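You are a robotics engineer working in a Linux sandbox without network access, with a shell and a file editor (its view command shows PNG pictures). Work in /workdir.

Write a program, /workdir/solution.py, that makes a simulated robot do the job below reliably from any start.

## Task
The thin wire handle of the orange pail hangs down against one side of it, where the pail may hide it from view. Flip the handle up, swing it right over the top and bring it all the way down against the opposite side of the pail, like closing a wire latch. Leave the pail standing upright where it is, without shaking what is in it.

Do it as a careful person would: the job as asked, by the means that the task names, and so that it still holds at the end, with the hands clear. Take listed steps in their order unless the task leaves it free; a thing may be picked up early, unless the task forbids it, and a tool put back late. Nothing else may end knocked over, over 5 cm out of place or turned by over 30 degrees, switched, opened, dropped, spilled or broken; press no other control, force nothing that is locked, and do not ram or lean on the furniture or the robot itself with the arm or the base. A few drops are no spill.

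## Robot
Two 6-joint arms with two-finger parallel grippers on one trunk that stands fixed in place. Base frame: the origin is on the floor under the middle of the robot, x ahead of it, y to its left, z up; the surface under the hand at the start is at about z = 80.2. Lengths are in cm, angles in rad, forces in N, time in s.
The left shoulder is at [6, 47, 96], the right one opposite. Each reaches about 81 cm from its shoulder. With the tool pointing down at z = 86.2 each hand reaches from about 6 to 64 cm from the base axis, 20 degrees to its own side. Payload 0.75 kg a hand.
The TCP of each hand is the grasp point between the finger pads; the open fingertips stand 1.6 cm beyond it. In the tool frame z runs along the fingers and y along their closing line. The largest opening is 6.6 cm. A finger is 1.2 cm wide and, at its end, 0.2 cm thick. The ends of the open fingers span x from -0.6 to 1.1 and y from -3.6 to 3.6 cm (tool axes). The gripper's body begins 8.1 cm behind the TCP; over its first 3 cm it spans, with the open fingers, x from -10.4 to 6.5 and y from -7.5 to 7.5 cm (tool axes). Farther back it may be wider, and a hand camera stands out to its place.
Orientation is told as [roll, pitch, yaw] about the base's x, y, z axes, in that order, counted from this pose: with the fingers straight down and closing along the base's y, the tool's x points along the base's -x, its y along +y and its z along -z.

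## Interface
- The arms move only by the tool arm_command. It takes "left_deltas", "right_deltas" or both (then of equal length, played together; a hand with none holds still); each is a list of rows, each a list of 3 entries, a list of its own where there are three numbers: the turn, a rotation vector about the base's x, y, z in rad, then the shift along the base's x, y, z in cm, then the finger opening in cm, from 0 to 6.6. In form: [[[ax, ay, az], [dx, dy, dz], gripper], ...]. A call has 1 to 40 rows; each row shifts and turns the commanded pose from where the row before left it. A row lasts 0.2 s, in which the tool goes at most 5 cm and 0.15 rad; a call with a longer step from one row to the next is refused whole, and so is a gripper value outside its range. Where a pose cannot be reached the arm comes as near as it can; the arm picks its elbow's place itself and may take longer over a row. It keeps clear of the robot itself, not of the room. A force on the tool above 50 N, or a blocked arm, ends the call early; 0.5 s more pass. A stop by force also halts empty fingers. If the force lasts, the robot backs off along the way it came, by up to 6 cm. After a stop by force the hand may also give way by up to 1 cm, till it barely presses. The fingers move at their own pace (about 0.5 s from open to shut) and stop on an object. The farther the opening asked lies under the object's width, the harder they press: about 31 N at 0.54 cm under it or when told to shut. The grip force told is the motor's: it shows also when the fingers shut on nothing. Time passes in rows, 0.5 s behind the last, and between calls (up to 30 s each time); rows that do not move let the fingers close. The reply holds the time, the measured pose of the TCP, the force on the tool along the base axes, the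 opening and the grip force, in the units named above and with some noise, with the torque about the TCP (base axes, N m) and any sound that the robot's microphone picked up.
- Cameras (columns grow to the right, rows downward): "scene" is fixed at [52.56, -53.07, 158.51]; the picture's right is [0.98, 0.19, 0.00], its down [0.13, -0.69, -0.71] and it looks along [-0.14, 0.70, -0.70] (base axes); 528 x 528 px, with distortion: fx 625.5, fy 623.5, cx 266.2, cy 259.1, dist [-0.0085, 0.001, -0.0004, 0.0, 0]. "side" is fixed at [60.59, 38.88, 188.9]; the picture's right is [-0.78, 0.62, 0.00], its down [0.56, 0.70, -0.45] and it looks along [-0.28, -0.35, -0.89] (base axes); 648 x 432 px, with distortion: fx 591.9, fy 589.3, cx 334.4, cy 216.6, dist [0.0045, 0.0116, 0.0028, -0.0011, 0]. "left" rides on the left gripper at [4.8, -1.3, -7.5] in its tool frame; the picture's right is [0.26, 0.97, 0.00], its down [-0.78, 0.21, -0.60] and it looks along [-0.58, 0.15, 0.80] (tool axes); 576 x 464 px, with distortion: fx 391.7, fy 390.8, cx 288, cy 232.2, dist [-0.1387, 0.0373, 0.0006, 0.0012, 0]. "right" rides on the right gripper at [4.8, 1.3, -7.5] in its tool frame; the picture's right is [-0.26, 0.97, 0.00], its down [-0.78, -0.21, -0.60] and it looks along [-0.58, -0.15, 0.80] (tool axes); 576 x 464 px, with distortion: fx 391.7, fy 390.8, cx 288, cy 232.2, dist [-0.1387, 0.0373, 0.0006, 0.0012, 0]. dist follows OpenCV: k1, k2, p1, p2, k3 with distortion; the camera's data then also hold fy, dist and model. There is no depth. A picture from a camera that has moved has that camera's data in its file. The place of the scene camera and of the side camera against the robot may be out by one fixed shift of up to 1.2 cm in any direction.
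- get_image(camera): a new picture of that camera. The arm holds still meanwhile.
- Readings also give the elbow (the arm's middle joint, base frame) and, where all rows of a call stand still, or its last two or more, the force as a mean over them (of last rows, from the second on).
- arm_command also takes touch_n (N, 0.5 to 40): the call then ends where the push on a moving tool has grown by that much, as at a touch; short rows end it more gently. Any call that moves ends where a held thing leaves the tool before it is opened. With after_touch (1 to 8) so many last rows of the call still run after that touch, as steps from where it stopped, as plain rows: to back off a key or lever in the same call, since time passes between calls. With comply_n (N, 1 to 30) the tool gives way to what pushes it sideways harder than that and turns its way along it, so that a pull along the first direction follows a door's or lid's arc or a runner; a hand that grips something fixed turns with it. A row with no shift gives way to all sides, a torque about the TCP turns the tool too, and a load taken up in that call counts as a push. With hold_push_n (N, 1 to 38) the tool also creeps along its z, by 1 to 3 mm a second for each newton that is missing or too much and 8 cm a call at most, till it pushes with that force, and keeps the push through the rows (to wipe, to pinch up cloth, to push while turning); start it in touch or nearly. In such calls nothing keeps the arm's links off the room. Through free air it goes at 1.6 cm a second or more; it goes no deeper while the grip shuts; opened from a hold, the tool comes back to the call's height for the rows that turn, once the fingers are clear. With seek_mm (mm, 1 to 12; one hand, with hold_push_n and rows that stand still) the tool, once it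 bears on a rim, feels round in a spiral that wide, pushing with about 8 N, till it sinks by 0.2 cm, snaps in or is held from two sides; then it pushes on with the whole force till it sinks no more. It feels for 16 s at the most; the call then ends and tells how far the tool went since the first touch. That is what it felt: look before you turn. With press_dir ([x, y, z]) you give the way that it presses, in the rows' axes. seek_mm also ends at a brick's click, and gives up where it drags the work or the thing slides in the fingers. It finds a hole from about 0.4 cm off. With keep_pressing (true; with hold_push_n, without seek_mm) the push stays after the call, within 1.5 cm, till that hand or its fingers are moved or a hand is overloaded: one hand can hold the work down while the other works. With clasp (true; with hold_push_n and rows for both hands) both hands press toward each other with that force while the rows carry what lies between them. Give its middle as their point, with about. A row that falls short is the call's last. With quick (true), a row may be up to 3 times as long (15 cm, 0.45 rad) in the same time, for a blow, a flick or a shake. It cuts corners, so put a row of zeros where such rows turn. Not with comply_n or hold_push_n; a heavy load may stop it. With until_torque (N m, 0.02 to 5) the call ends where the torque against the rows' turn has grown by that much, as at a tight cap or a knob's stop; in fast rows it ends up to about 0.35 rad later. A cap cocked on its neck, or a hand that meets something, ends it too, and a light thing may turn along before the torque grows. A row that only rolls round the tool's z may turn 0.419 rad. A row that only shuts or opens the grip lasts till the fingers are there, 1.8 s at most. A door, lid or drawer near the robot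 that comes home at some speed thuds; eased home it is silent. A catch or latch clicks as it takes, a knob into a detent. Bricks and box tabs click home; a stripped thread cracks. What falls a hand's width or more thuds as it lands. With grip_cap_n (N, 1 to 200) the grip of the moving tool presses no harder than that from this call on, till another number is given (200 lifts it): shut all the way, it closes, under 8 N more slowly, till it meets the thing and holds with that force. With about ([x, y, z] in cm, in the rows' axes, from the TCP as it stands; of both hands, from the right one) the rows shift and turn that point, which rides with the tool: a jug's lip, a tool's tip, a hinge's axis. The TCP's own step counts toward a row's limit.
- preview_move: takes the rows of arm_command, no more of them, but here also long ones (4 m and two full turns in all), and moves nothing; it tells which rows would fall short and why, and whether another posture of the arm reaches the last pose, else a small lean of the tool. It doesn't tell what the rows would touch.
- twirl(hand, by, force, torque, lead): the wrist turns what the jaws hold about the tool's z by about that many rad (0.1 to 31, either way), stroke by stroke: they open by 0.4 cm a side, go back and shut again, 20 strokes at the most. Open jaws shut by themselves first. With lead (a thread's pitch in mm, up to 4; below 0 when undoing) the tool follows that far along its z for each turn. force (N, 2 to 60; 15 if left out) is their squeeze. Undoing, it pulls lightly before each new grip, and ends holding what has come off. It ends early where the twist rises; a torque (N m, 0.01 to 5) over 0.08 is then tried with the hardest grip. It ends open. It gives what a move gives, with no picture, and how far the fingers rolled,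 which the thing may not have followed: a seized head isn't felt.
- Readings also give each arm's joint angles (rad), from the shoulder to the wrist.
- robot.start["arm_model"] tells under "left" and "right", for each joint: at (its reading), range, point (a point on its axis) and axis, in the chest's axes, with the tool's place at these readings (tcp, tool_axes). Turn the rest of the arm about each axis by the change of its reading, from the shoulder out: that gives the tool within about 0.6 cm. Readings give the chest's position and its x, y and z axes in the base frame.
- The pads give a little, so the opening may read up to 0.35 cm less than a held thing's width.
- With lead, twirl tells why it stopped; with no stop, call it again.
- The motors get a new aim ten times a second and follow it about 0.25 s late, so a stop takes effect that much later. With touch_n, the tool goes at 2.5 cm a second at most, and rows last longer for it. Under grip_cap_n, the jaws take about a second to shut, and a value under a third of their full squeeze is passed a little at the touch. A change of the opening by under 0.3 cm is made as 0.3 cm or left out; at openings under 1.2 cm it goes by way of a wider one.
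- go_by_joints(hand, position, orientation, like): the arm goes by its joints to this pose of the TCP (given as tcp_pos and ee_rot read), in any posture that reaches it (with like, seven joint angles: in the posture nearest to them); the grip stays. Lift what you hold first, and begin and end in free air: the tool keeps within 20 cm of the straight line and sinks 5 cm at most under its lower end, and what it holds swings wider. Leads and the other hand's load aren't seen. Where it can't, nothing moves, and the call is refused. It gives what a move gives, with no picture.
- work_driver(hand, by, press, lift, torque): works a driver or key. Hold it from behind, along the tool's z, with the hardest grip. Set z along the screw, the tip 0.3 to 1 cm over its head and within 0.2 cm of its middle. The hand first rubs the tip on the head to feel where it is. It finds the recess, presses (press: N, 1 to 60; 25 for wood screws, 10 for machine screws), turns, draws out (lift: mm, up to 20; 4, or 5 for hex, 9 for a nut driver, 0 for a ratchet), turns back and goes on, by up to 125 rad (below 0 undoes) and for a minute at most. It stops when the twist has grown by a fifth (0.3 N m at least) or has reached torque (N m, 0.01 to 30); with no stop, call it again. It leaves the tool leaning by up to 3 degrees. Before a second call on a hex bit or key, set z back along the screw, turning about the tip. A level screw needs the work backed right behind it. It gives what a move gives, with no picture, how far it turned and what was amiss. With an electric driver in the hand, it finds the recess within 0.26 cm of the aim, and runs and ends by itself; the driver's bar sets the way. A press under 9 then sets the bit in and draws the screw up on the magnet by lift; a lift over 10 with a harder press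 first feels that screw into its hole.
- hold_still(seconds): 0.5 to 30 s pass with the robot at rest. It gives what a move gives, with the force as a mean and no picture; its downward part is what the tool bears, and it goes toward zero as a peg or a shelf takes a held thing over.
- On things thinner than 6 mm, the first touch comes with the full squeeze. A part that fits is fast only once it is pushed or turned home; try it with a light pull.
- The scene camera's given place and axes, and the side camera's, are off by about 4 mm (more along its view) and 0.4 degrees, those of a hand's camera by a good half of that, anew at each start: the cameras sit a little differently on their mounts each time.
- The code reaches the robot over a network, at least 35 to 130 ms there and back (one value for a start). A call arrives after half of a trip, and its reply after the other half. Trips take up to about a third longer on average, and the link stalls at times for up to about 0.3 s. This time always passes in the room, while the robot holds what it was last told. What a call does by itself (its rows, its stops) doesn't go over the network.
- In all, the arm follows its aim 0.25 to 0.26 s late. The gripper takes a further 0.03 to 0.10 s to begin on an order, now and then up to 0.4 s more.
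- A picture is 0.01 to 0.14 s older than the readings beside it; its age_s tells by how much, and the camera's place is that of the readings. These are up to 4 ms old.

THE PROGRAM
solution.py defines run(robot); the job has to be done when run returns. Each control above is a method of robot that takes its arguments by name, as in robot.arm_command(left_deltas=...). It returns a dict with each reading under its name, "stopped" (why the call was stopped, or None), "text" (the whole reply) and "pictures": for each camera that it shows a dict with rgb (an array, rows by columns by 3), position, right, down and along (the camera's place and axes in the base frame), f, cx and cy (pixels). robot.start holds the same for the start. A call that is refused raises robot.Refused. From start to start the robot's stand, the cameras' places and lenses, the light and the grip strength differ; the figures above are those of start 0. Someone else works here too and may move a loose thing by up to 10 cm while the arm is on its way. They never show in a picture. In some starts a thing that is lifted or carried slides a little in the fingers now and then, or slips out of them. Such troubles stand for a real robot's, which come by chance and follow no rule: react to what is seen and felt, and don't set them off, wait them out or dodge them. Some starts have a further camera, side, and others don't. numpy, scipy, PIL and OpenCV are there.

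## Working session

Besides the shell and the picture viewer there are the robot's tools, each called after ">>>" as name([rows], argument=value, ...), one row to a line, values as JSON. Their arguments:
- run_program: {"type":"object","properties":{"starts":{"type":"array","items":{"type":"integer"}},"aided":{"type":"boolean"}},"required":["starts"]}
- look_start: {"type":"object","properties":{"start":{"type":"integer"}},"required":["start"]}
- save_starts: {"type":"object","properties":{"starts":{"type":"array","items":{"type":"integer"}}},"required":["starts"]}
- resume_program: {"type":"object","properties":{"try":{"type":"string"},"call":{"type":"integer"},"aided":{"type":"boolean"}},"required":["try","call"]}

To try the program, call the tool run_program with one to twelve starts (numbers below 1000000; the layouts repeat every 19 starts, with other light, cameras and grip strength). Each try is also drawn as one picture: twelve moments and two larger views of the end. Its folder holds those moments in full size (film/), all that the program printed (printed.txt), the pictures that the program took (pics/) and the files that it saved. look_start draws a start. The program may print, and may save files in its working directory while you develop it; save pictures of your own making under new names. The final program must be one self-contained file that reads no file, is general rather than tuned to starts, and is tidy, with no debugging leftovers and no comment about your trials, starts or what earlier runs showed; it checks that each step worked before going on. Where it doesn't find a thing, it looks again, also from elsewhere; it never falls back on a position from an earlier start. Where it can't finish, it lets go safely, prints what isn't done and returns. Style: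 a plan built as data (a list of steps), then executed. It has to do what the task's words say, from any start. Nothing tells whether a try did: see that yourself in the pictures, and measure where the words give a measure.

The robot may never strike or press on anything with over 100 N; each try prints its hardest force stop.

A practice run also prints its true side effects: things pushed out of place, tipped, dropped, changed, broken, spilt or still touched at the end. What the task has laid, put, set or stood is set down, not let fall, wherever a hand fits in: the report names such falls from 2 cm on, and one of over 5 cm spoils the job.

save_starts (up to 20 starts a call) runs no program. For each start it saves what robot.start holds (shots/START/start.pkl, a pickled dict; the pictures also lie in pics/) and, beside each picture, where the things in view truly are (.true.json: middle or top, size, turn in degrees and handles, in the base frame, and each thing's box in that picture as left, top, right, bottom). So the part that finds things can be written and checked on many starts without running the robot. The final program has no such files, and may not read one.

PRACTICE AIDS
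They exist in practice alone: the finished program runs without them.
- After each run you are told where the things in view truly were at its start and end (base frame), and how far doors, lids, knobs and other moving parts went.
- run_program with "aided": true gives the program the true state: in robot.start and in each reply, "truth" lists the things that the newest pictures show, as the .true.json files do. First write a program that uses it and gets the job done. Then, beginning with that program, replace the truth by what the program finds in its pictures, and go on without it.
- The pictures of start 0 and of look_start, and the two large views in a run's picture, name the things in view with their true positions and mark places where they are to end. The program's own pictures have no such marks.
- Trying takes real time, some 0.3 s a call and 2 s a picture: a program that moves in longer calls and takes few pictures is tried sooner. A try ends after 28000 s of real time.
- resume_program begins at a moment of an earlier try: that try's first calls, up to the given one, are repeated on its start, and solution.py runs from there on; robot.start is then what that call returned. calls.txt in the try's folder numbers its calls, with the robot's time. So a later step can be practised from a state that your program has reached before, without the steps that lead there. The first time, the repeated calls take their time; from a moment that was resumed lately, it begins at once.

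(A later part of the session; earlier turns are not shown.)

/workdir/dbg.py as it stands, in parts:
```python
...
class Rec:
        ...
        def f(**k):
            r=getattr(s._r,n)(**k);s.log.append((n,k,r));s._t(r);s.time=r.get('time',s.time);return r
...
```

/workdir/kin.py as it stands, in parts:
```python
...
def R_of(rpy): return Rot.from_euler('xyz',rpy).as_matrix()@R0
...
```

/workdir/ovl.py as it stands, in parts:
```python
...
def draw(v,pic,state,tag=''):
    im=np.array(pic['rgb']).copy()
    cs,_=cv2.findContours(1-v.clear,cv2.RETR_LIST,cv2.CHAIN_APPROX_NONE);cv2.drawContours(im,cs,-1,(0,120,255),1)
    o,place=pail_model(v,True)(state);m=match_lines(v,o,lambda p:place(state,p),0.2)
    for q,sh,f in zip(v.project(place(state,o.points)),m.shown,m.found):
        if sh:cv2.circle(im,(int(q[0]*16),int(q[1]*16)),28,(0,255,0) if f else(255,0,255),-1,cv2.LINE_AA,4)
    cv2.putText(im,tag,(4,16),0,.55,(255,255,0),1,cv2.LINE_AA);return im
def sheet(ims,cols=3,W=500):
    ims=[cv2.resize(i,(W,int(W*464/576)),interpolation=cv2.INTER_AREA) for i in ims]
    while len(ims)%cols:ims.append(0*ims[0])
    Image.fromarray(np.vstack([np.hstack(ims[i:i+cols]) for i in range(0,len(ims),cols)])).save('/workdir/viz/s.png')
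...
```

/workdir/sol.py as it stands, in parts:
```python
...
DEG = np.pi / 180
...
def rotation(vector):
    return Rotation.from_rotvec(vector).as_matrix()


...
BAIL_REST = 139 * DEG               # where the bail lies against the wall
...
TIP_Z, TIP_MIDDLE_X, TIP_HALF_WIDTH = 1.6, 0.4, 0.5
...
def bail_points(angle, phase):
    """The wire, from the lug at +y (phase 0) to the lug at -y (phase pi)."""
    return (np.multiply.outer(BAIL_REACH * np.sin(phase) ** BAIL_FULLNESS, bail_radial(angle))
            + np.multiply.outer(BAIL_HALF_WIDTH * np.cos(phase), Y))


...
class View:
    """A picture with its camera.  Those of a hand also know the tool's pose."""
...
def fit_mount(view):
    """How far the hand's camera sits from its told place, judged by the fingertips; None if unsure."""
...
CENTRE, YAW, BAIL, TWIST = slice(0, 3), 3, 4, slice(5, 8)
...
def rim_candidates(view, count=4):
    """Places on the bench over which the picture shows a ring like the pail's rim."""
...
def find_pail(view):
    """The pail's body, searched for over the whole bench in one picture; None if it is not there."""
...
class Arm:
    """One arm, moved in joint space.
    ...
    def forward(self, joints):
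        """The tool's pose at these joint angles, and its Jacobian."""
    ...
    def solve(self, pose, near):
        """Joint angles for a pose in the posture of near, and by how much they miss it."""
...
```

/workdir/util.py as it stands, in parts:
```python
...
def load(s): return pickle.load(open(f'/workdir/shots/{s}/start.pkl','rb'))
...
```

View /workdir/viz/s.png

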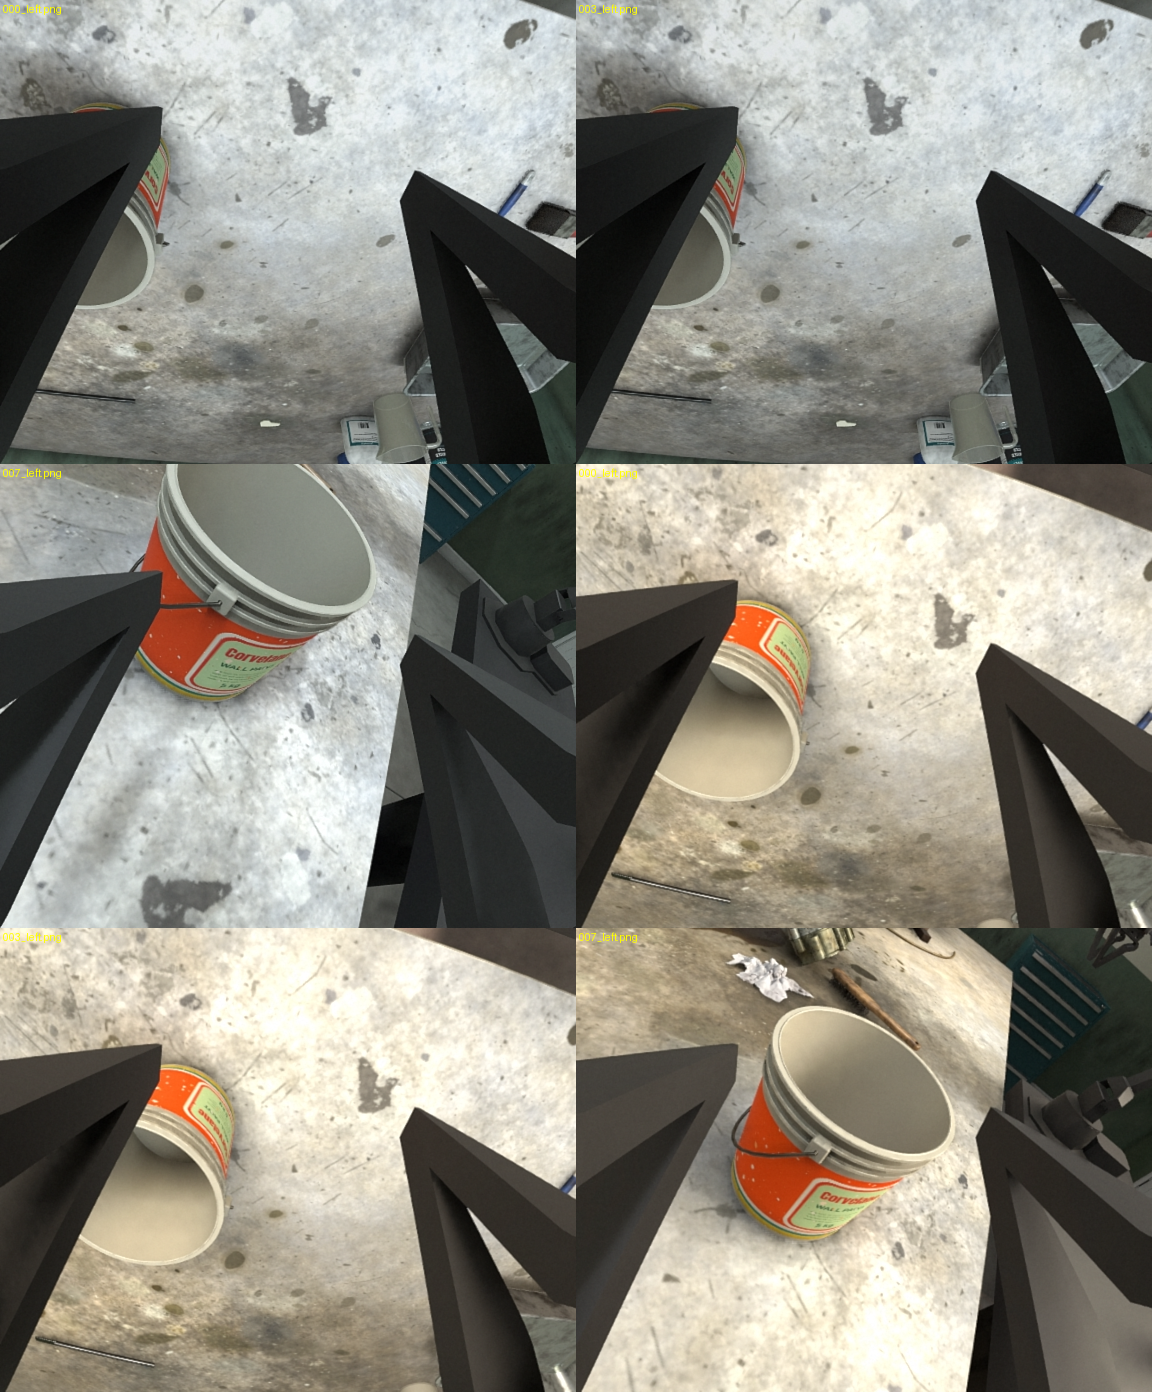

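```bash
cd /workdir && cat > con.py <<'E'
import sys,pickle,glob,numpy as np
from sol import *
from kin import R_of
np.set_printoptions(precision=2,suppress=True,linewidth=170)
def contact(run):
    st,log=pickle.load(open(run+'/log.pkl','rb'));n=0;state=None;rows=[];last=None
    for e in log:
        if e[0]=='note':
            if e[1][0]=='fit':state=e[1][4]
            continue
        n+=1
        if e[0]!='arm_command' or state is None:continue
        r=e[2];h=[k for k in e[1] if k.endswith('deltas')][0].split('_')[0];side=1 if h=='left' else -1
        b=[x for x in r['truth'] if x['name']=='wire bail']
        if not b:continue
        b=b[0];ang=-b['now']*DEG;tcp=np.array(r[h+'_tcp_pos']);R=rotation(-state[TWIST])@R_of(r[h+'_ee_rot']);g=r[h+'_opening']
        W=(state[CENTRE]+(bail_points(ang,np.linspace(.02,1.3,400))*[1,side,1])@rotation(state[YAW]*Z).T-tcp)@R
        cur=np.r_[b['pivot'],b['axis']];mv='' if last is None or np.abs(cur-last).max()<1e-6 else f' MOVED {cur-last}';last=cur
        if g>4:continue
        s=''
        for x in(-.6,.4,1.1):
            k=np.abs(W[:,0]-x).argmin();s+=f' | x {x}: back {TIP_Z-W[k,2]:5.2f} gap {(g/2-abs(W[k,1])-.17):5.2f}'
        print(f'#{n} bail {ang/DEG:6.1f}',s,mv)
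for run in sys.argv[1:]:print(run);contact('/workdir/runs/'+run)
E
python3 con.py 005_start0 006_start6 | cut -c1-170; python3 con.py 006_start1 006_start2 006_start3 | grep -E "start|bail +(-8|-9|-10|-11)[0-9]\."
```

```text
005_start0
#19 bail  139.0  | x -0.6: back -0.28 gap  0.93 | x 0.4: back -1.19 gap  0.83 | x 1.1: back -2.03 gap  0.40 
#20 bail  139.0  | x -0.6: back -0.20 gap  1.03 | x 0.4: back -1.14 gap  0.43 | x 1.1: back -1.95 gap  0.02 
#22 bail  139.0  | x -0.6: back  0.79 gap  0.92 | x 0.4: back -0.12 gap  0.85 | x 1.1: back -0.94 gap  0.43 
#23 bail  139.0  | x -0.6: back  0.74 gap  0.97 | x 0.4: back -0.20 gap  0.36 | x 1.1: back -1.04 gap -0.07 
#25 bail  139.0  | x -0.6: back  1.71 gap  1.00 | x 0.4: back  0.82 gap  0.79 | x 1.1: back  0.02 gap  0.38 
#26 bail  138.8  | x -0.6: back  1.78 gap  1.04 | x 0.4: back  0.84 gap  0.45 | x 1.1: back  0.02 gap  0.04 
#28 bail  132.2  | x -0.6: back  1.86 gap  0.83 | x 0.4: back  0.92 gap  0.38 | x 1.1: back  0.05 gap  0.04 
#29 bail  121.1  | x -0.6: back  2.16 gap  0.55 | x 0.4: back  1.24 gap  0.25 | x 1.1: back  0.42 gap  0.04 
#31 bail  112.0  | x -0.6: back  2.37 gap  0.43 | x 0.4: back  1.46 gap  0.21 | x 1.1: back  0.64 gap  0.07 
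#32 bail  105.3  | x -0.6: back  2.23 gap  0.29 | x 0.4: back  1.24 gap  0.12 | x 1.1: back  0.31 gap  0.00 
#33 bail  102.6  | x -0.6: back  2.35 gap  0.25 | x 0.4: back  1.43 gap  0.11 | x 1.1: back  0.57 gap  0.01 
#34 bail   91.7  | x -0.6: back  2.37 gap  0.01 | x 0.4: back  1.44 gap -0.02 | x 1.1: back  0.59 gap -0.02 
#36 bail   81.9  | x -0.6: back  2.32 gap -0.02 | x 0.4: back  1.39 gap -0.04 | x 1.1: back  0.54 gap -0.03 
#37 bail   72.3  | x -0.6: back  2.66 gap -0.13 | x 0.4: back  1.81 gap -0.15 | x 1.1: back  1.08 gap -0.13 
#38 bail   64.3  | x -0.6: back  2.57 gap -0.18 | x 0.4: back  1.74 gap -0.20 | x 1.1: back  1.03 gap -0.17 
#39 bail   52.3  | x -0.6: back  2.54 gap -0.28 | x 0.4: back  1.74 gap -0.22 | x 1.1: back  1.02 gap -0.13 
#40 bail   55.4  | x -0.6: back  2.98 gap -0.23 | x 0.4: back  2.34 gap -0.25 | x 1.1: back  1.78 gap -0.24 
#41 bail   54.9  | x -0.6: back  2.89 gap -0.22 | x 0.4: back  2.22 gap -0.22 | x 1.1: back  1.65 gap -0.19 
#42 bail   52.9  | x -0.6: back  2.50 gap -0.26 | x 0.4: back  1.71 gap -0.21 | x 1.1: back  1.03 gap -0.14 
#44 bail   43.9  | x -0.6: back  2.61 gap -0.20 | x 0.4: back  1.94 gap -0.14 | x 1.1: back  1.36 gap -0.07 
#45 bail   32.5  | x -0.6: back  2.79 gap -0.23 | x 0.4: back  2.20 gap -0.14 | x 1.1: back  1.65 gap -0.04 
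#46 bail   23.0  | x -0.6: back  2.72 gap -0.23 | x 0.4: back  2.15 gap -0.14 | x 1.1: back  1.65 gap -0.04 
#47 bail   13.2  | x -0.6: back  2.82 gap -0.24 | x 0.4: back  2.31 gap -0.17 | x 1.1: back  1.86 gap -0.10 
#48 bail    5.0  | x -0.6: back  2.53 gap -0.24 | x 0.4: back  1.95 gap -0.19 | x 1.1: back  1.46 gap -0.14  MOVED [ 0.    0.    0.   -0.01  0.    0.  ]
#49 bail    4.4  | x -0.6: back  2.92 gap -0.26 | x 0.4: back  2.49 gap -0.23 | x 1.1: back  2.10 gap -0.20 
#51 bail   -3.5  | x -0.6: back  2.63 gap -0.18 | x 0.4: back  2.12 gap -0.20 | x 1.1: back  1.65 gap -0.20 
#52 bail   -4.7  | x -0.6: back  2.88 gap -0.23 | x 0.4: back  2.45 gap -0.25 | x 1.1: back  2.06 gap -0.25 
#53 bail  -19.3  | x -0.6: back  2.59 gap  0.03 | x 0.4: back  2.06 gap  0.00 | x 1.1: back  1.59 gap -0.02  MOVED [0.   0.   0.   0.01 0.   0.  ]
#54 bail  -21.5  | x -0.6: back  2.82 gap  0.04 | x 0.4: back  2.34 gap -0.01 | x 1.1: back  1.90 gap -0.05 
#55 bail  -29.8  | x -0.6: back  2.72 gap -0.02 | x 0.4: back  2.24 gap -0.03 | x 1.1: back  1.80 gap -0.03 
#56 bail  -40.8  | x -0.6: back  2.82 gap  0.02 | x 0.4: back  2.31 gap  0.02 | x 1.1: back  1.85 gap  0.03 
#57 bail  -51.0  | x -0.6: back  2.62 gap  0.06 | x 0.4: back  2.05 gap  0.09 | x 1.1: back  1.55 gap  0.12 
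#59 bail  -60.3  | x -0.6: back  2.60 gap -0.21 | x 0.4: back  2.00 gap -0.15 | x 1.1: back  1.46 gap -0.10 
#60 bail  -72.1  | x -0.6: back  2.51 gap -0.10 | x 0.4: back  1.85 gap -0.07 | x 1.1: back  1.28 gap -0.03 
#61 bail  -81.2  | x -0.6: back  2.52 gap -0.07 | x 0.4: back  1.81 gap -0.02 | x 1.1: back  1.19 gap  0.04 
#62 bail  -91.9  | x -0.6: back  2.53 gap  0.01 | x 0.4: back  1.79 gap  0.04 | x 1.1: back  1.12 gap  0.08 
#64 bail -101.0  | x -0.6: back  2.25 gap  0.09 | x 0.4: back  1.48 gap  0.07 | x 1.1: back  0.79 gap  0.08  MOVED [-0.2   0.    0.    0.01  0.    0.  ]
#65 bail -111.3  | x -0.6: back  2.36 gap  0.14 | x 0.4: back  1.53 gap  0.09 | x 1.1: back  0.79 gap  0.09 
#66 bail -120.8  | x -0.6: back  2.14 gap  0.24 | x 0.4: back  1.32 gap  0.16 | x 1.1: back  0.60 gap  0.12 
#68 bail -130.4  | x -0.6: back  1.84 gap  0.31 | x 0.4: back  1.08 gap  0.17 | x 1.1: back  0.41 gap  0.08 
#69 bail -133.3  | x -0.6: back  1.47 gap  0.32 | x 0.4: back  0.84 gap  0.19 | x 1.1: back  0.29 gap  0.11 
#70 bail -138.7  | x -0.6: back  1.42 gap  0.47 | x 0.4: back  0.79 gap  0.27 | x 1.1: back  0.24 gap  0.14 
#72 bail -139.0  | x -0.6: back -0.12 gap  0.73 | x 0.4: back -0.79 gap  0.55 | x 1.1: back -1.37 gap  0.44 
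#73 bail -139.0  | x -0.6: back -0.21 gap  0.68 | x 0.4: back -0.93 gap  0.46 | x 1.1: back -1.53 gap  0.32 
#74 bail -139.0  | x -0.6: back -0.15 gap  0.32 | x 0.4: back -0.81 gap  0.11 | x 1.1: back -1.38 gap -0.04 
#75 bail -139.0  | x -0.6: back -2.37 gap  0.39 | x 0.4: back -2.97 gap  0.18 | x 1.1: back -3.51 gap  0.04 
006_start6
#19 bail  139.0  | x -0.6: back -0.04 gap  1.03 | x 0.4: back -1.24 gap  0.62 | x 1.1: back -2.40 gap  0.06 
#21 bail  139.0  | x -0.6: back  0.87 gap  1.14 | x 0.4: back -0.33 gap  0.43 | x 1.1: back -1.52 gap -0.14 
#23 bail  139.0  | x -0.6: back  2.09 gap  1.04 | x 0.4: back  0.88 gap  0.61 | x 1.1: back -0.28 gap  0.06 
#25 bail  131.7  | x -0.6: back  2.44 gap  1.05 | x 0.4: back  1.25 gap  0.49 | x 1.1: back  0.11 gap  0.06 
#26 bail  121.0  | x -0.6: back  2.54 gap  0.73 | x 0.4: back  1.36 gap  0.36 | x 1.1: back  0.20 gap  0.06 
#28 bail  111.7  | x -0.6: back  2.49 gap  0.53 | x 0.4: back  1.17 gap  0.26 | x 1.1: back -0.13 gap  0.06 
#29 bail  101.4  | x -0.6: back  2.77 gap  0.35 | x 0.4: back  1.47 gap  0.21 | x 1.1: back  0.20 gap  0.13 
#30 bail   91.5  | x -0.6: back  2.77 gap  0.15 | x 0.4: back  1.54 gap  0.12 | x 1.1: back  0.35 gap  0.13 
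#32 bail   81.1  | x -0.6: back  2.86 gap  0.13 | x 0.4: back  1.67 gap  0.16 | x 1.1: back  0.56 gap  0.23  MOVED [ 0.    0.    0.   -0.01  0.    0.  ]
#33 bail   70.5  | x -0.6: back  2.76 gap  0.02 | x 0.4: back  1.64 gap  0.09 | x 1.1: back  0.63 gap  0.21 
#34 bail   62.7  | x -0.6: back  2.66 gap -0.05 | x 0.4: back  1.62 gap  0.05 | x 1.1: back  0.70 gap  0.19 
#35 bail   51.8  | x -0.6: back  2.79 gap -0.13 | x 0.4: back  1.89 gap  0.01 | x 1.1: back  1.12 gap  0.17 
#37 bail   43.9  | x -0.6: back  3.05 gap -0.20 | x 0.4: back  2.42 gap -0.11 | x 1.1: back  1.87 gap  0.00  MOVED [0.   0.   0.   0.01 0.   0.  ]
#38 bail   43.4  | x -0.6: back  2.71 gap -0.19 | x 0.4: back  1.96 gap -0.05 | x 1.1: back  1.30 gap  0.11 
#39 bail   32.0  | x -0.6: back  2.77 gap -0.21 | x 0.4: back  2.13 gap -0.03 | x 1.1: back  1.58 gap  0.14  MOVED [-0.1  0.   0.   0.   0.   0. ]
#40 bail   22.8  | x -0.6: back  2.87 gap -0.24 | x 0.4: back  2.30 gap -0.08 | x 1.1: back  1.80 gap  0.07 
#41 bail   12.2  | x -0.6: back  2.82 gap -0.25 | x 0.4: back  2.33 gap -0.10 | x 1.1: back  1.89 gap  0.04 
#42 bail    4.9  | x -0.6: back  2.81 gap -0.29 | x 0.4: back  2.35 gap -0.21 | x 1.1: back  1.95 gap -0.14 
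#44 bail   -3.7  | x -0.6: back  2.42 gap -0.10 | x 0.4: back  1.91 gap -0.05 | x 1.1: back  1.44 gap  0.00 
#45 bail   -3.9  | x -0.6: back  2.78 gap -0.14 | x 0.4: back  2.36 gap -0.11 | x 1.1: back  2.00 gap -0.07 
#46 bail  -20.6  | x -0.6: back  2.58 gap -0.04 | x 0.4: back  2.10 gap -0.14 | x 1.1: back  1.65 gap -0.21 
#47 bail  -22.3  | x -0.6: back  2.76 gap -0.04 | x 0.4: back  2.33 gap -0.15 | x 1.1: back  1.94 gap -0.23 
#48 bail  -30.8  | x -0.6: back  2.81 gap -0.12 | x 0.4: back  2.38 gap -0.18 | x 1.1: back  1.98 gap -0.22 
#49 bail  -42.1  | x -0.6: back  2.78 gap -0.18 | x 0.4: back  2.31 gap -0.22 | x 1.1: back  1.88 gap -0.24 
#50 bail  -52.6  | x -0.6: back  2.60 gap -0.19 | x 0.4: back  2.07 gap -0.21 | x 1.1: back  1.60 gap -0.22 
#52 bail  -61.7  | x -0.6: back  2.60 gap -0.22 | x 0.4: back  2.04 gap -0.21 | x 1.1: back  1.56 gap -0.18 
#53 bail  -72.3  | x -0.6: back  2.56 gap -0.24 | x 0.4: back  1.93 gap -0.21 | x 1.1: back  1.40 gap -0.18 
#54 bail  -83.0  | x -0.6: back  2.54 gap -0.20 | x 0.4: back  1.86 gap -0.19 | x 1.1: back  1.24 gap -0.15 
#55 bail  -90.7  | x -0.6: back  2.50 gap -0.22 | x 0.4: back  1.81 gap -0.20 | x 1.1: back  1.20 gap -0.16  MOVED [ 0.    0.    0.   -0.01  0.    0.  ]
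#57 bail -102.0  | x -0.6: back  2.20 gap  0.05 | x 0.4: back  1.36 gap  0.04 | x 1.1: back  0.60 gap  0.06  MOVED [-0.3   0.2   0.   -0.03  0.    0.  ]
#58 bail -111.6  | x -0.6: back  2.36 gap  0.09 | x 0.4: back  1.52 gap  0.04 | x 1.1: back  0.78 gap  0.02 
#59 bail -120.9  | x -0.6: back  2.13 gap  0.20 | x 0.4: back  1.31 gap  0.12 | x 1.1: back  0.57 gap  0.07 
#61 bail -129.1  | x -0.6: back  1.86 gap  0.39 | x 0.4: back  1.15 gap  0.28 | x 1.1: back  0.54 gap  0.22  MOVED [ 0.    0.    0.   -0.01  0.01  0.  ]
#62 bail -137.3  | x -0.6: back  1.32 gap  0.59 | x 0.4: back  0.67 gap  0.40 | x 1.1: back  0.13 gap  0.28 
#64 bail -139.0  | x -0.6: back  0.05 gap  0.57 | x 0.4: back -0.62 gap  0.39 | x 1.1: back -1.20 gap  0.27 
#65 bail -139.0  | x -0.6: back -2.59 gap  0.62 | x 0.4: back -3.26 gap  0.42 | x 1.1: back -3.84 gap  0.29 
006_start1
#53 bail  -81.9  | x -0.6: back  2.57 gap -0.17 | x 0.4: back  1.87 gap -0.14 | x 1.1: back  1.28 gap -0.10 
#54 bail  -92.0  | x -0.6: back  2.38 gap -0.08 | x 0.4: back  1.64 gap -0.06 | x 1.1: back  0.97 gap -0.02 
#56 bail -101.4  | x -0.6: back  2.51 gap -0.04 | x 0.4: back  1.72 gap -0.05 | x 1.1: back  1.03 gap -0.03 
#57 bail -111.3  | x -0.6: back  2.42 gap  0.06 | x 0.4: back  1.60 gap  0.01 | x 1.1: back  0.87 gap -0.00 
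006_start2
#52 bail  -82.1  | x -0.6: back  2.54 gap -0.20 | x 0.4: back  1.82 gap -0.16 | x 1.1: back  1.17 gap -0.11 
#53 bail  -91.6  | x -0.6: back  2.53 gap -0.08 | x 0.4: back  1.79 gap -0.04 | x 1.1: back  1.12 gap  0.01 
#55 bail -101.5  | x -0.6: back  2.24 gap  0.09 | x 0.4: back  1.44 gap  0.08 | x 1.1: back  0.75 gap  0.09 
#56 bail -110.8  | x -0.6: back  2.35 gap  0.14 | x 0.4: back  1.53 gap  0.11 | x 1.1: back  0.80 gap  0.10 
006_start3
#54 bail  -81.5  | x -0.6: back  2.53 gap -0.08 | x 0.4: back  1.85 gap -0.05 | x 1.1: back  1.24 gap -0.00 
#55 bail  -91.4  | x -0.6: back  2.47 gap -0.00 | x 0.4: back  1.73 gap  0.03 | x 1.1: back  1.06 gap  0.07 
#57 bail -100.5  | x -0.6: back  2.55 gap -0.05 | x 0.4: back  1.84 gap -0.07 | x 1.1: back  1.20 gap -0.06 
#58 bail -110.5  | x -0.6: back  2.40 gap  0.11 | x 0.4: back  1.61 gap  0.07 | x 1.1: back  0.91 gap  0.07 
```

```bash
cd /workdir && cat > t9.py <<'E'
import pickle,glob,time,numpy as np
from sol import *
from kin import R_of
from ovl import draw,sheet
np.set_printoptions(precision=2,suppress=True,linewidth=170)
ims=[]
for run in ['006_start4','006_start5','006_start1','006_start2']:
    st,log=pickle.load(open(f'/workdir/runs/{run}/log.pkl','rb'));L=[e for e in log if e[0]!='note']
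    k=[i for i,e in enumerate(L) if e[0]=='arm_command'][0];h=L[k+1][1]['camera'];r=L[k][2];pic=L[k+1][2]['pictures'][h]
    b=[x for x in L[k+1][2]['truth'] if x['name']=='wire bail'][0]
    tool=np.array(r[h+'_tcp_pos']),R_of(r[h+'_ee_rot']);v=View(pic,tool);v=View(pic,tool,6.6,fit_mount(v))
    state=np.r_[b['pivot'],np.arctan2(b['axis'][0],-b['axis'][1]),BAIL_REST,0,0,0]
    print(run,'true',state[:3],'cands',np.array(rim_candidates(v)).ravel());f=find_pail(v);print(f and (f.state[:3],f.state[5:]/DEG,f.body,f.share))
    ims.append(draw(v,pic,state,'prior'))
    if f:ims.append(draw(v,pic,f.state,'find'))
sheet(ims,4,420)
E
python3 t9.py
```

```text
006_start4 true [57.1 14.5 96.5] cands [ 42.3 -60.7  96.7  39.9 -29.8  96.7  58.2  17.3  96.7  22.8 -12.1  96.7]
None
006_start5 true [52.1  8.9 95.8] cands [ 29.7 -24.4  96.7  25.8 -59.2  96.7  23.4 -58.9  96.7  21.  -59.5  96.7]
NoneTraceback (most recent call last):
  File "/workdir/t9.py", line 11, in <module>
    tool=np.array(r[h+'_tcp_pos']),R_of(r[h+'_ee_rot']);v=View(pic,tool);v=View(pic,tool,6.6,fit_mount(v))
                                                                           ~~~~^^^^^^^^^^^^^^^^^^^^^^^^^^^
  File "/workdir/sol.py", line 165, in __init__
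    self.position += tool[1] @ mount_shift
                     ~~~~~~~~^~~~~~~~~~~~~
ValueError: matmul: Input operand 1 does not have enough dimensions (has 0, gufunc core with signature (n?,k),(k,m?)->(n?,m?) requires 1)
```

View /workdir/viz/s.png

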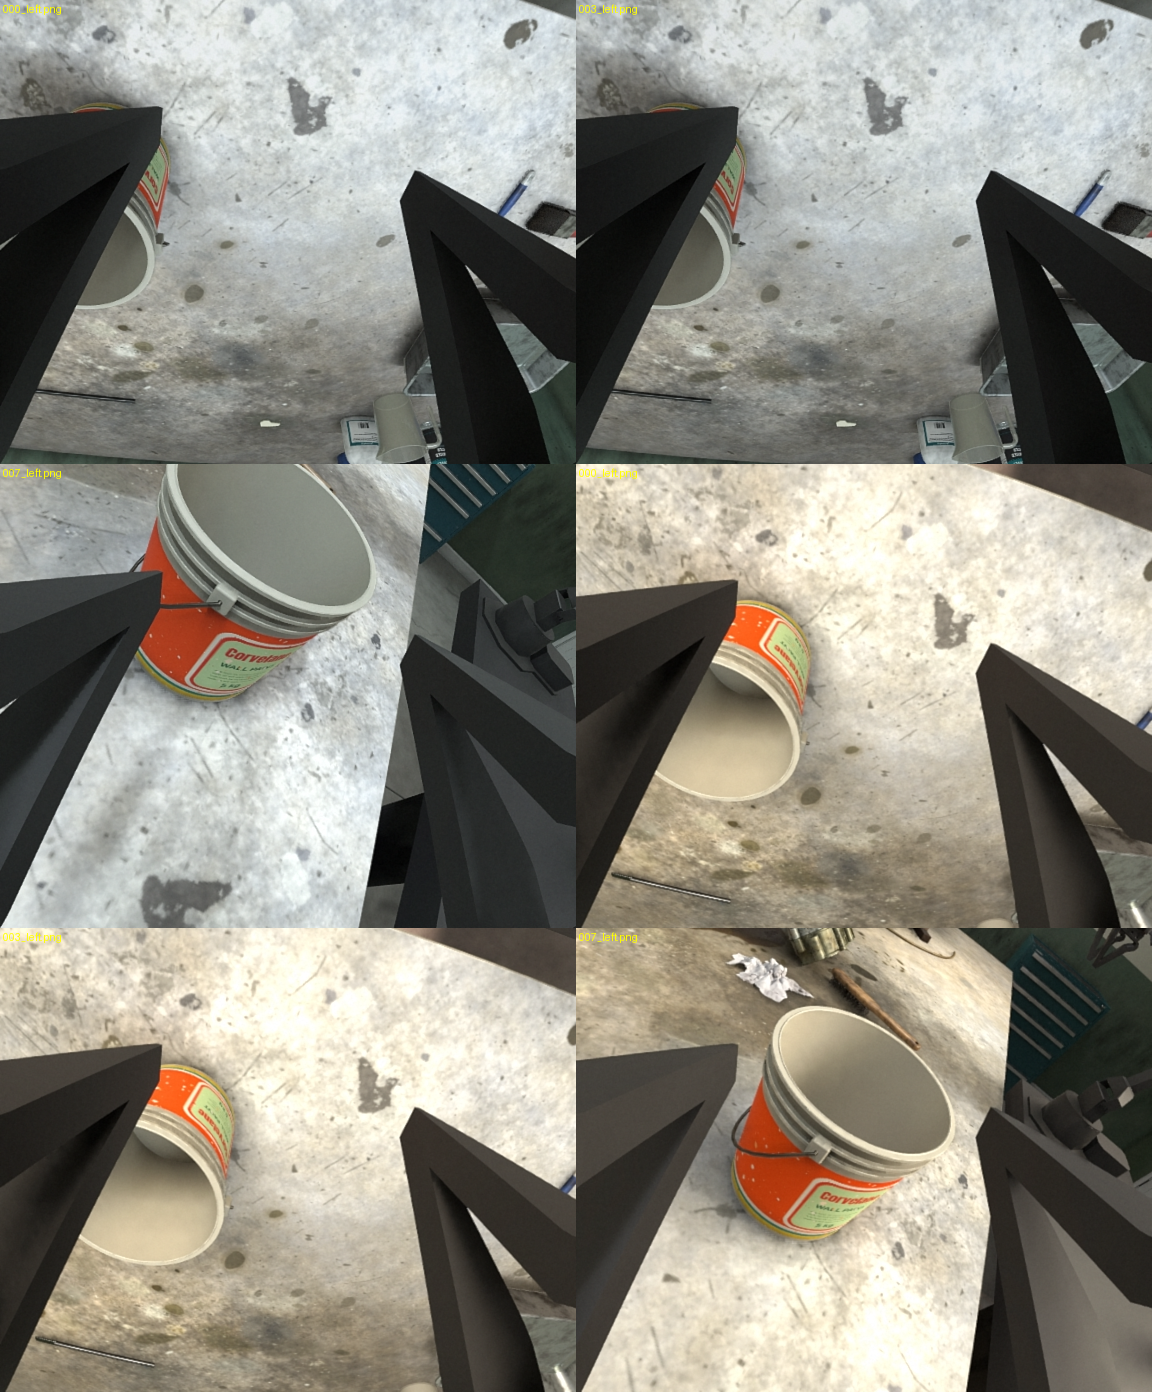

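```bash
cd /workdir && sed -i 's/v=View(pic,tool,6.6,fit_mount(v))/m=fit_mount(v);print("mount",m);v=View(pic,tool,6.6,np.zeros(3) if m is None else m)/' t9.py && python3 t9.py; cat > lag.py <<'E'
import sys,pickle,glob,numpy as np
from sol import *
np.set_printoptions(precision=2,suppress=True,linewidth=200,sign=' ',floatmode='fixed')
def moves(run):
    st,log=pickle.load(open(run+'/log.pkl','rb'));class_=type('R',(),{'start':st});arms={h:Arm(class_,h) for h in('left','right')};out=[]
    for e in log:
        if e[0]=='note' and e[1][0]=='move':
            _,h,start,goal,end,lags,heading,cmd=e[1];qc=arms[h].solve(cmd,goal)[0];out.append((start,goal,end,qc,arms[h]))
    return out
if __name__=='__main__':
  k=[0,1,3,4,5,6]
  for run in sys.argv[1:]:
    print(run)
    for start,goal,end,qc,a in moves('/workdir/runs/'+run):
        d=(end-start)/DEG;l=(qc-end)/DEG;err=(end-goal)/DEG
        print(' | '.join(f'{d[j]:6.1f} {l[j]:5.2f} {err[j]:5.2f}' for j in k),' tcp',round(np.linalg.norm(a.forward(end)[0][0]-a.forward(goal)[0][0]),2))
E
python3 lag.py 005_start0
```

```text
mount [-0.12  0.01 -0.05]
006_start4 true [57.1 14.5 96.5] cands [ 42.3 -60.7  96.7  39.9 -29.8  96.7  58.2  17.3  96.7  22.8 -12.1  96.7]
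None
mount [0.02 0.01 0.08]
006_start5 true [52.1  8.9 95.8] cands [ 29.7 -24.4  96.7  25.8 -59.2  96.7  23.4 -58.9  96.7  21.  -59.5  96.7]
None
mount None
006_start1 true [ 59.4 -18.5  96.9] cands [ 59.7 -21.1  96.7  27.3  16.1  96.7  31.2  10.1  96.7  39.9 -10.3  96.7]
(array([ 59.28, -20.26,  94.21]), array([ 3.32, -2.2 ,  0.22]), np.int64(123), np.float64(0.5168067226890757))
mount [-0.05 -0.07 -0.09]
006_start2 true [54.7  9.4 97.2] cands [ 53.7   6.5  96.7  25.5 -14.8  96.7  54.    3.8  96.7  38.4 -54.1  96.7]
(array([54.36,  9.48, 97.91]), array([-1.8 , -1.15,  0.35]), np.int64(151), np.float64(0.569811320754717))
005_start0
 -65.0 -0.02  0.02 |    0.1  0.26 -0.26 |   51.0  0.29 -0.29 |   78.0  1.70 -1.70 |  -50.3  0.31 -0.31 |   34.4 -1.29  1.29  tcp 0.24
  -1.4  0.07 -0.09 |    8.6  1.05 -0.84 |    1.5  0.07  0.17 |   10.1  2.12 -0.76 |   -2.4  0.18  0.06 |   21.9 -1.23  0.20  tcp 0.51
  -1.3  0.26 -0.21 |    8.4  0.78  0.10 |    1.8  0.44 -0.34 |    4.8  2.19 -0.22 |    1.6  0.20 -0.20 |   28.8 -1.31  0.12  tcp 0.28
   4.0  0.61 -0.61 |   -1.8 -1.64  1.64 |    6.0  1.13 -0.77 |   -4.5  2.33 -2.34 |   -6.4 -0.84  1.04 |   16.5 -1.94  0.66  tcp 1.44
   0.6  0.50 -0.01 |   -1.6 -1.35  0.04 |    0.8  0.97  0.01 |    1.7  2.76 -0.62 |   -1.1 -0.62 -0.02 |    1.7 -2.34  2.34  tcp 0.23
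   6.7  0.56 -0.06 |    4.9  0.76  0.03 |   -4.4 -0.56  0.56 |    4.6  2.51  0.13 |   -5.5 -0.35 -0.27 |   -2.0 -1.97  0.11  tcp 0.4
   3.4  0.52  0.03 |    7.1  0.91 -0.14 |  -14.3 -0.93  0.49 |    4.3  2.81 -0.28 |    0.9  0.25 -0.09 |  -11.9 -2.26  0.30  tcp 0.31
   1.2  0.54 -0.01 |   -3.4 -1.59  0.24 |    9.0  0.56  0.41 |   -3.6  2.55 -0.68 |   -4.3 -0.37 -0.03 |   14.3 -2.15  0.34  tcp 0.7
   0.0  0.53  0.00 |   -0.3 -1.51 -0.03 |   -0.8 -0.46 -0.38 |    0.5  2.93 -0.17 |   -0.1 -0.25 -0.13 |    0.1 -2.64  0.44  tcp 0.24
   2.0  0.58 -0.05 |    2.1  0.70  0.18 |   -1.8 -0.89  0.36 |    1.4  2.54  0.36 |   -1.4 -0.48  0.20 |   -1.0 -1.62 -0.93  tcp 0.3
   0.1  0.53  0.04 |   -0.1 -1.59  0.08 |   -0.7 -0.44 -0.38 |   -0.7  2.78 -0.36 |   -0.2 -0.46  0.02 |    1.3 -2.44  0.35  tcp 0.12
   1.1  0.52  0.02 |    0.9  0.70  0.04 |   -0.7 -0.85  0.33 |    0.8  2.63 -0.02 |   -1.0 -0.52  0.07 |   -0.3 -1.99 -0.38  tcp 0.28
   0.0  0.48  0.04 |   -0.1 -1.54 -0.04 |   -0.5 -0.63 -0.15 |    0.1  2.58  0.05 |   -0.2 -0.41 -0.10 |    0.2 -1.86 -0.20  tcp 0.14
   0.9  0.58 -0.09 |    1.2  0.64  0.07 |   -1.3 -0.75  0.09 |   -0.1  3.03 -0.44 |   -0.6 -0.72  0.29 |    1.0 -2.22  0.31  tcp 0.23
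   0.2  0.49  0.07 |   -0.0 -1.61  0.07 |   -0.2 -0.60 -0.13 |    0.7  2.68  0.26 |   -0.4 -0.56 -0.10 |   -0.2 -1.93  0.12  tcp 0.11
  -0.2  0.25 -0.03 |    2.5  0.64  0.01 |   -3.3 -0.85  0.22 |    1.8  2.85 -0.11 |    1.6  0.30 -0.07 |   -1.5 -2.26  0.35  tcp 0.21
  -0.1  0.31 -0.06 |    1.6  0.49  0.15 |   -3.8 -0.65 -0.15 |    0.8  2.72  0.10 |    0.9  0.16  0.13 |   -2.4 -2.30  0.12  tcp 0.07
  -0.0  0.31 -0.01 |    0.6  0.34  0.18 |   -2.7 -0.61 -0.08 |    0.1  2.60  0.10 |    0.4  0.03  0.15 |   -3.8 -2.04 -0.24  tcp 0.09
  -0.0  0.31 -0.00 |   -0.3 -1.78  0.18 |   -1.5 -0.88  0.26 |   -0.7  2.73 -0.11 |   -0.7 -0.00 -0.58 |   -4.1 -2.60  0.51  tcp 0.51
   0.0  0.31  0.00 |    0.0 -1.93  0.19 |   -0.4 -0.64 -0.18 |    0.2  2.68  0.07 |    0.5  0.14 -0.07 |   -1.0 -1.99 -0.50  tcp 0.12
   0.0  0.34 -0.03 |   -0.8 -1.97  0.07 |   -1.2 -0.43 -0.24 |   -0.4  2.73 -0.02 |   -0.0  0.22 -0.10 |   -4.0 -2.73  0.63  tcp 0.13
   0.3  0.55 -0.05 |   -1.8 -1.71 -0.24 |   -0.0 -0.82  0.34 |   -1.6  2.31  0.42 |   -1.1  0.20 -0.32 |  -10.0 -2.03 -0.57  tcp 0.17
   0.6  0.39  0.15 |   -1.8 -1.56 -0.20 |   -0.1 -1.07  0.32 |   -2.0  2.01  0.38 |   -0.7  0.33 -0.19 |   -8.5 -1.68 -0.47  tcp 0.15
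   0.3  0.39  0.03 |   -1.7 -1.63  0.03 |   -0.2 -1.08  0.07 |   -3.0  2.15 -0.06 |   -0.6  0.51 -0.22 |   -6.3 -2.04  0.27  tcp 0.12
   0.6  0.20  0.20 |   -2.2 -1.45 -0.18 |   -0.2 -0.79 -0.27 |   -2.7  1.84  0.30 |   -0.4  0.85 -0.38 |   -6.0 -1.81 -0.17  tcp 0.46
   0.0  0.11  0.23 |    0.1  0.48 -0.10 |    1.3 -0.37  1.01 |   -0.2  1.82  0.08 |   -0.0  0.62 -0.42 |   -0.5 -1.48 -0.67  tcp 0.66
  -0.1 -0.01  0.16 |    0.1  0.47 -0.02 |   -0.5 -1.33  0.48 |   -0.5  2.25 -0.42 |    0.1  0.82 -0.28 |    0.8 -1.79  0.17  tcp 0.48
  -0.2  0.04 -0.02 |   -0.1  0.56 -0.09 |   -0.6 -1.08 -0.16 |    0.5  2.59  0.10 |    0.4  0.62  0.14 |   -0.1 -1.91  0.07  tcp 0.25
   0.5  0.36 -0.12 |   -2.2 -1.46 -0.02 |    0.9 -0.47  0.30 |   -2.1  1.79  0.38 |   -0.1  0.62  0.16 |   -6.0 -1.81 -0.09  tcp 0.13
   0.8  0.27  0.07 |   -2.4 -1.45 -0.01 |    0.9 -0.32 -0.09 |   -2.7  1.83  0.04 |   -0.1  0.70 -0.05 |   -6.3 -1.76 -0.07  tcp 0.1
   0.6  0.19  0.09 |   -2.6 -1.28 -0.18 |    2.1 -0.52  0.18 |   -1.5  1.33  0.51 |    0.1  1.07 -0.42 |   -7.0 -1.49 -0.28  tcp 0.19
   0.6  0.21 -0.00 |   -2.2 -1.40  0.09 |    1.9 -0.30 -0.18 |   -1.9  1.17  0.26 |    0.6  1.13 -0.14 |   -7.6 -1.31 -0.23  tcp 0.16
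   0.3  0.27 -0.06 |   -2.3 -1.29 -0.09 |    3.3 -0.14 -0.20 |    1.5  1.52  1.09 |    0.8  0.96  0.15 |  -10.1 -1.66  0.30  tcp 0.54
   0.1  0.25  0.01 |    0.0  0.59 -0.05 |    0.8 -0.78  0.60 |   -0.4  0.57  0.65 |   -0.4  0.93 -0.24 |   -1.0 -0.91 -0.69  tcp 0.2
   0.5  0.16  0.08 |   -1.9 -1.11 -0.20 |    2.8 -0.63 -0.02 |    1.6  0.98  0.76 |    0.4  1.14 -0.15 |  -11.0 -1.11  0.06  tcp 0.42
  -0.0 -0.03  0.07 |    0.0  0.77 -0.19 |    0.6 -1.21  0.57 |   -0.4  0.38  0.32 |    0.1  1.17 -0.06 |   -0.7 -0.45 -0.64  tcp 0.21
   0.4  0.17  0.01 |   -2.0 -0.87 -0.27 |    3.2 -0.71 -0.38 |    2.1  0.70  0.42 |    0.4  1.38 -0.22 |  -11.7 -0.89  0.31  tcp 0.63
   0.1  0.02  0.15 |    0.0  1.01 -0.27 |    0.6 -1.04  0.24 |    0.1 -0.04  0.48 |    0.1  1.47 -0.14 |   -0.7 -0.43 -0.40  tcp 0.26
   0.2  0.18 -0.12 |   -1.1 -0.94  0.02 |    3.5 -0.76 -0.23 |    2.0  0.41  0.38 |    1.0  1.30  0.15 |  -12.4 -0.55  0.05  tcp 0.29
   0.6  0.08  0.07 |   -0.9 -0.94  0.00 |    3.9 -0.83  0.03 |    2.3 -0.11  0.59 |    0.6  1.37 -0.04 |  -13.3 -0.24 -0.30  tcp 0.15
   0.1  0.16 -0.07 |   -0.4 -0.80 -0.14 |    3.6 -1.09  0.26 |    1.8 -0.21  0.22 |    1.4  1.03  0.33 |  -13.2 -0.19 -0.12  tcp 0.15
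   0.4  0.15  0.00 |    0.2  1.10 -0.15 |    3.1 -0.73 -0.31 |    2.5 -0.08 -0.08 |    0.5  0.91  0.19 |  -14.0 -0.47  0.26  tcp 0.33
   0.0  0.13  0.01 |    1.2  1.08 -0.01 |    2.8 -1.11  0.32 |    2.6 -0.68  0.58 |    1.6  0.58  0.36 |  -14.3  0.09 -0.51  tcp 0.12
  -0.1 -0.07  0.05 |    1.8  1.05  0.03 |    1.1 -1.07  0.02 |    1.1 -0.69  0.13 |    1.7  0.31  0.34 |  -12.8  0.12 -0.13  tcp 0.14
  -0.3 -0.08  0.03 |    2.6  0.73  0.33 |    0.5 -0.97 -0.09 |    1.0 -0.67  0.01 |    1.6  0.22  0.16 |  -12.6  0.14 -0.04  tcp 0.19
  -1.2  0.13 -0.21 |    2.8  0.66  0.13 |   -0.6 -1.65  0.55 |   -0.7 -0.86  0.92 |    2.7 -0.36  0.61 |   -9.4 -0.01  0.12  tcp 0.17
  -0.8  0.06  0.03 |    3.4  0.56  0.12 |   -2.7 -1.91  0.37 |   -2.2 -1.24  0.57 |    1.7 -0.30  0.06 |   -9.6  0.54 -0.52  tcp 0.15
  -1.3  0.12 -0.05 |    2.6  0.52  0.07 |   -3.4 -1.61 -0.24 |   -3.3 -0.61 -0.53 |    1.3 -0.55  0.27 |   -6.8  0.08  0.37  tcp 0.07
  -1.4  0.15 -0.04 |    2.2  0.19  0.34 |   -3.0 -1.31 -0.35 |   -2.4 -0.51 -0.20 |    0.7 -0.91  0.41 |   -6.5  0.09  0.06  tcp 0.08
  -1.4  0.24 -0.10 |    0.7  0.16  0.10 |   -3.5 -1.14 -0.24 |   -3.5 -0.35 -0.20 |    1.4 -1.26  2.15 |   -1.4 -0.28  0.38  tcp 0.65
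  -0.1  0.29 -0.16 |    0.1 -0.98  0.15 |   -0.2 -0.52 -0.47 |   -0.2 -0.23 -0.45 |   -1.9 -1.04  0.21 |   -0.6 -0.00 -0.20  tcp 0.15
  -1.8  0.31 -0.10 |   -0.0 -1.48  0.53 |    0.1 -0.58 -0.04 |   -1.2 -0.50  0.12 |    1.5 -0.67 -0.15 |   -1.6  0.57 -2.32  tcp 0.46
  -0.0  0.38 -0.12 |    0.0 -1.93  0.55 |    0.0 -0.56 -0.03 |   -0.3 -0.30 -0.18 |    0.3 -0.82  0.12 |    2.2  0.26 -0.15  tcp 0.49
  -0.0  0.49 -0.14 |   -0.6 -1.76 -0.06 |    0.2 -0.69  0.13 |    0.2 -0.35  0.04 |    0.1 -1.19  0.19 |    0.1  0.27 -0.05  tcp 0.11
  -2.8  0.21  0.09 |   -1.1 -1.90  0.13 |    0.5 -0.35 -0.31 |   -1.8 -0.56  0.23 |    2.1 -0.73 -0.06 |    0.2  0.20  0.06  tcp 0.19
  -7.6  0.22  0.00 |   -2.4 -1.90  0.02 |    0.6  0.05 -0.47 |   -5.1 -0.55  0.04 |    6.0 -0.79  0.04 |    1.0 -0.11  0.33  tcp 0.27
```

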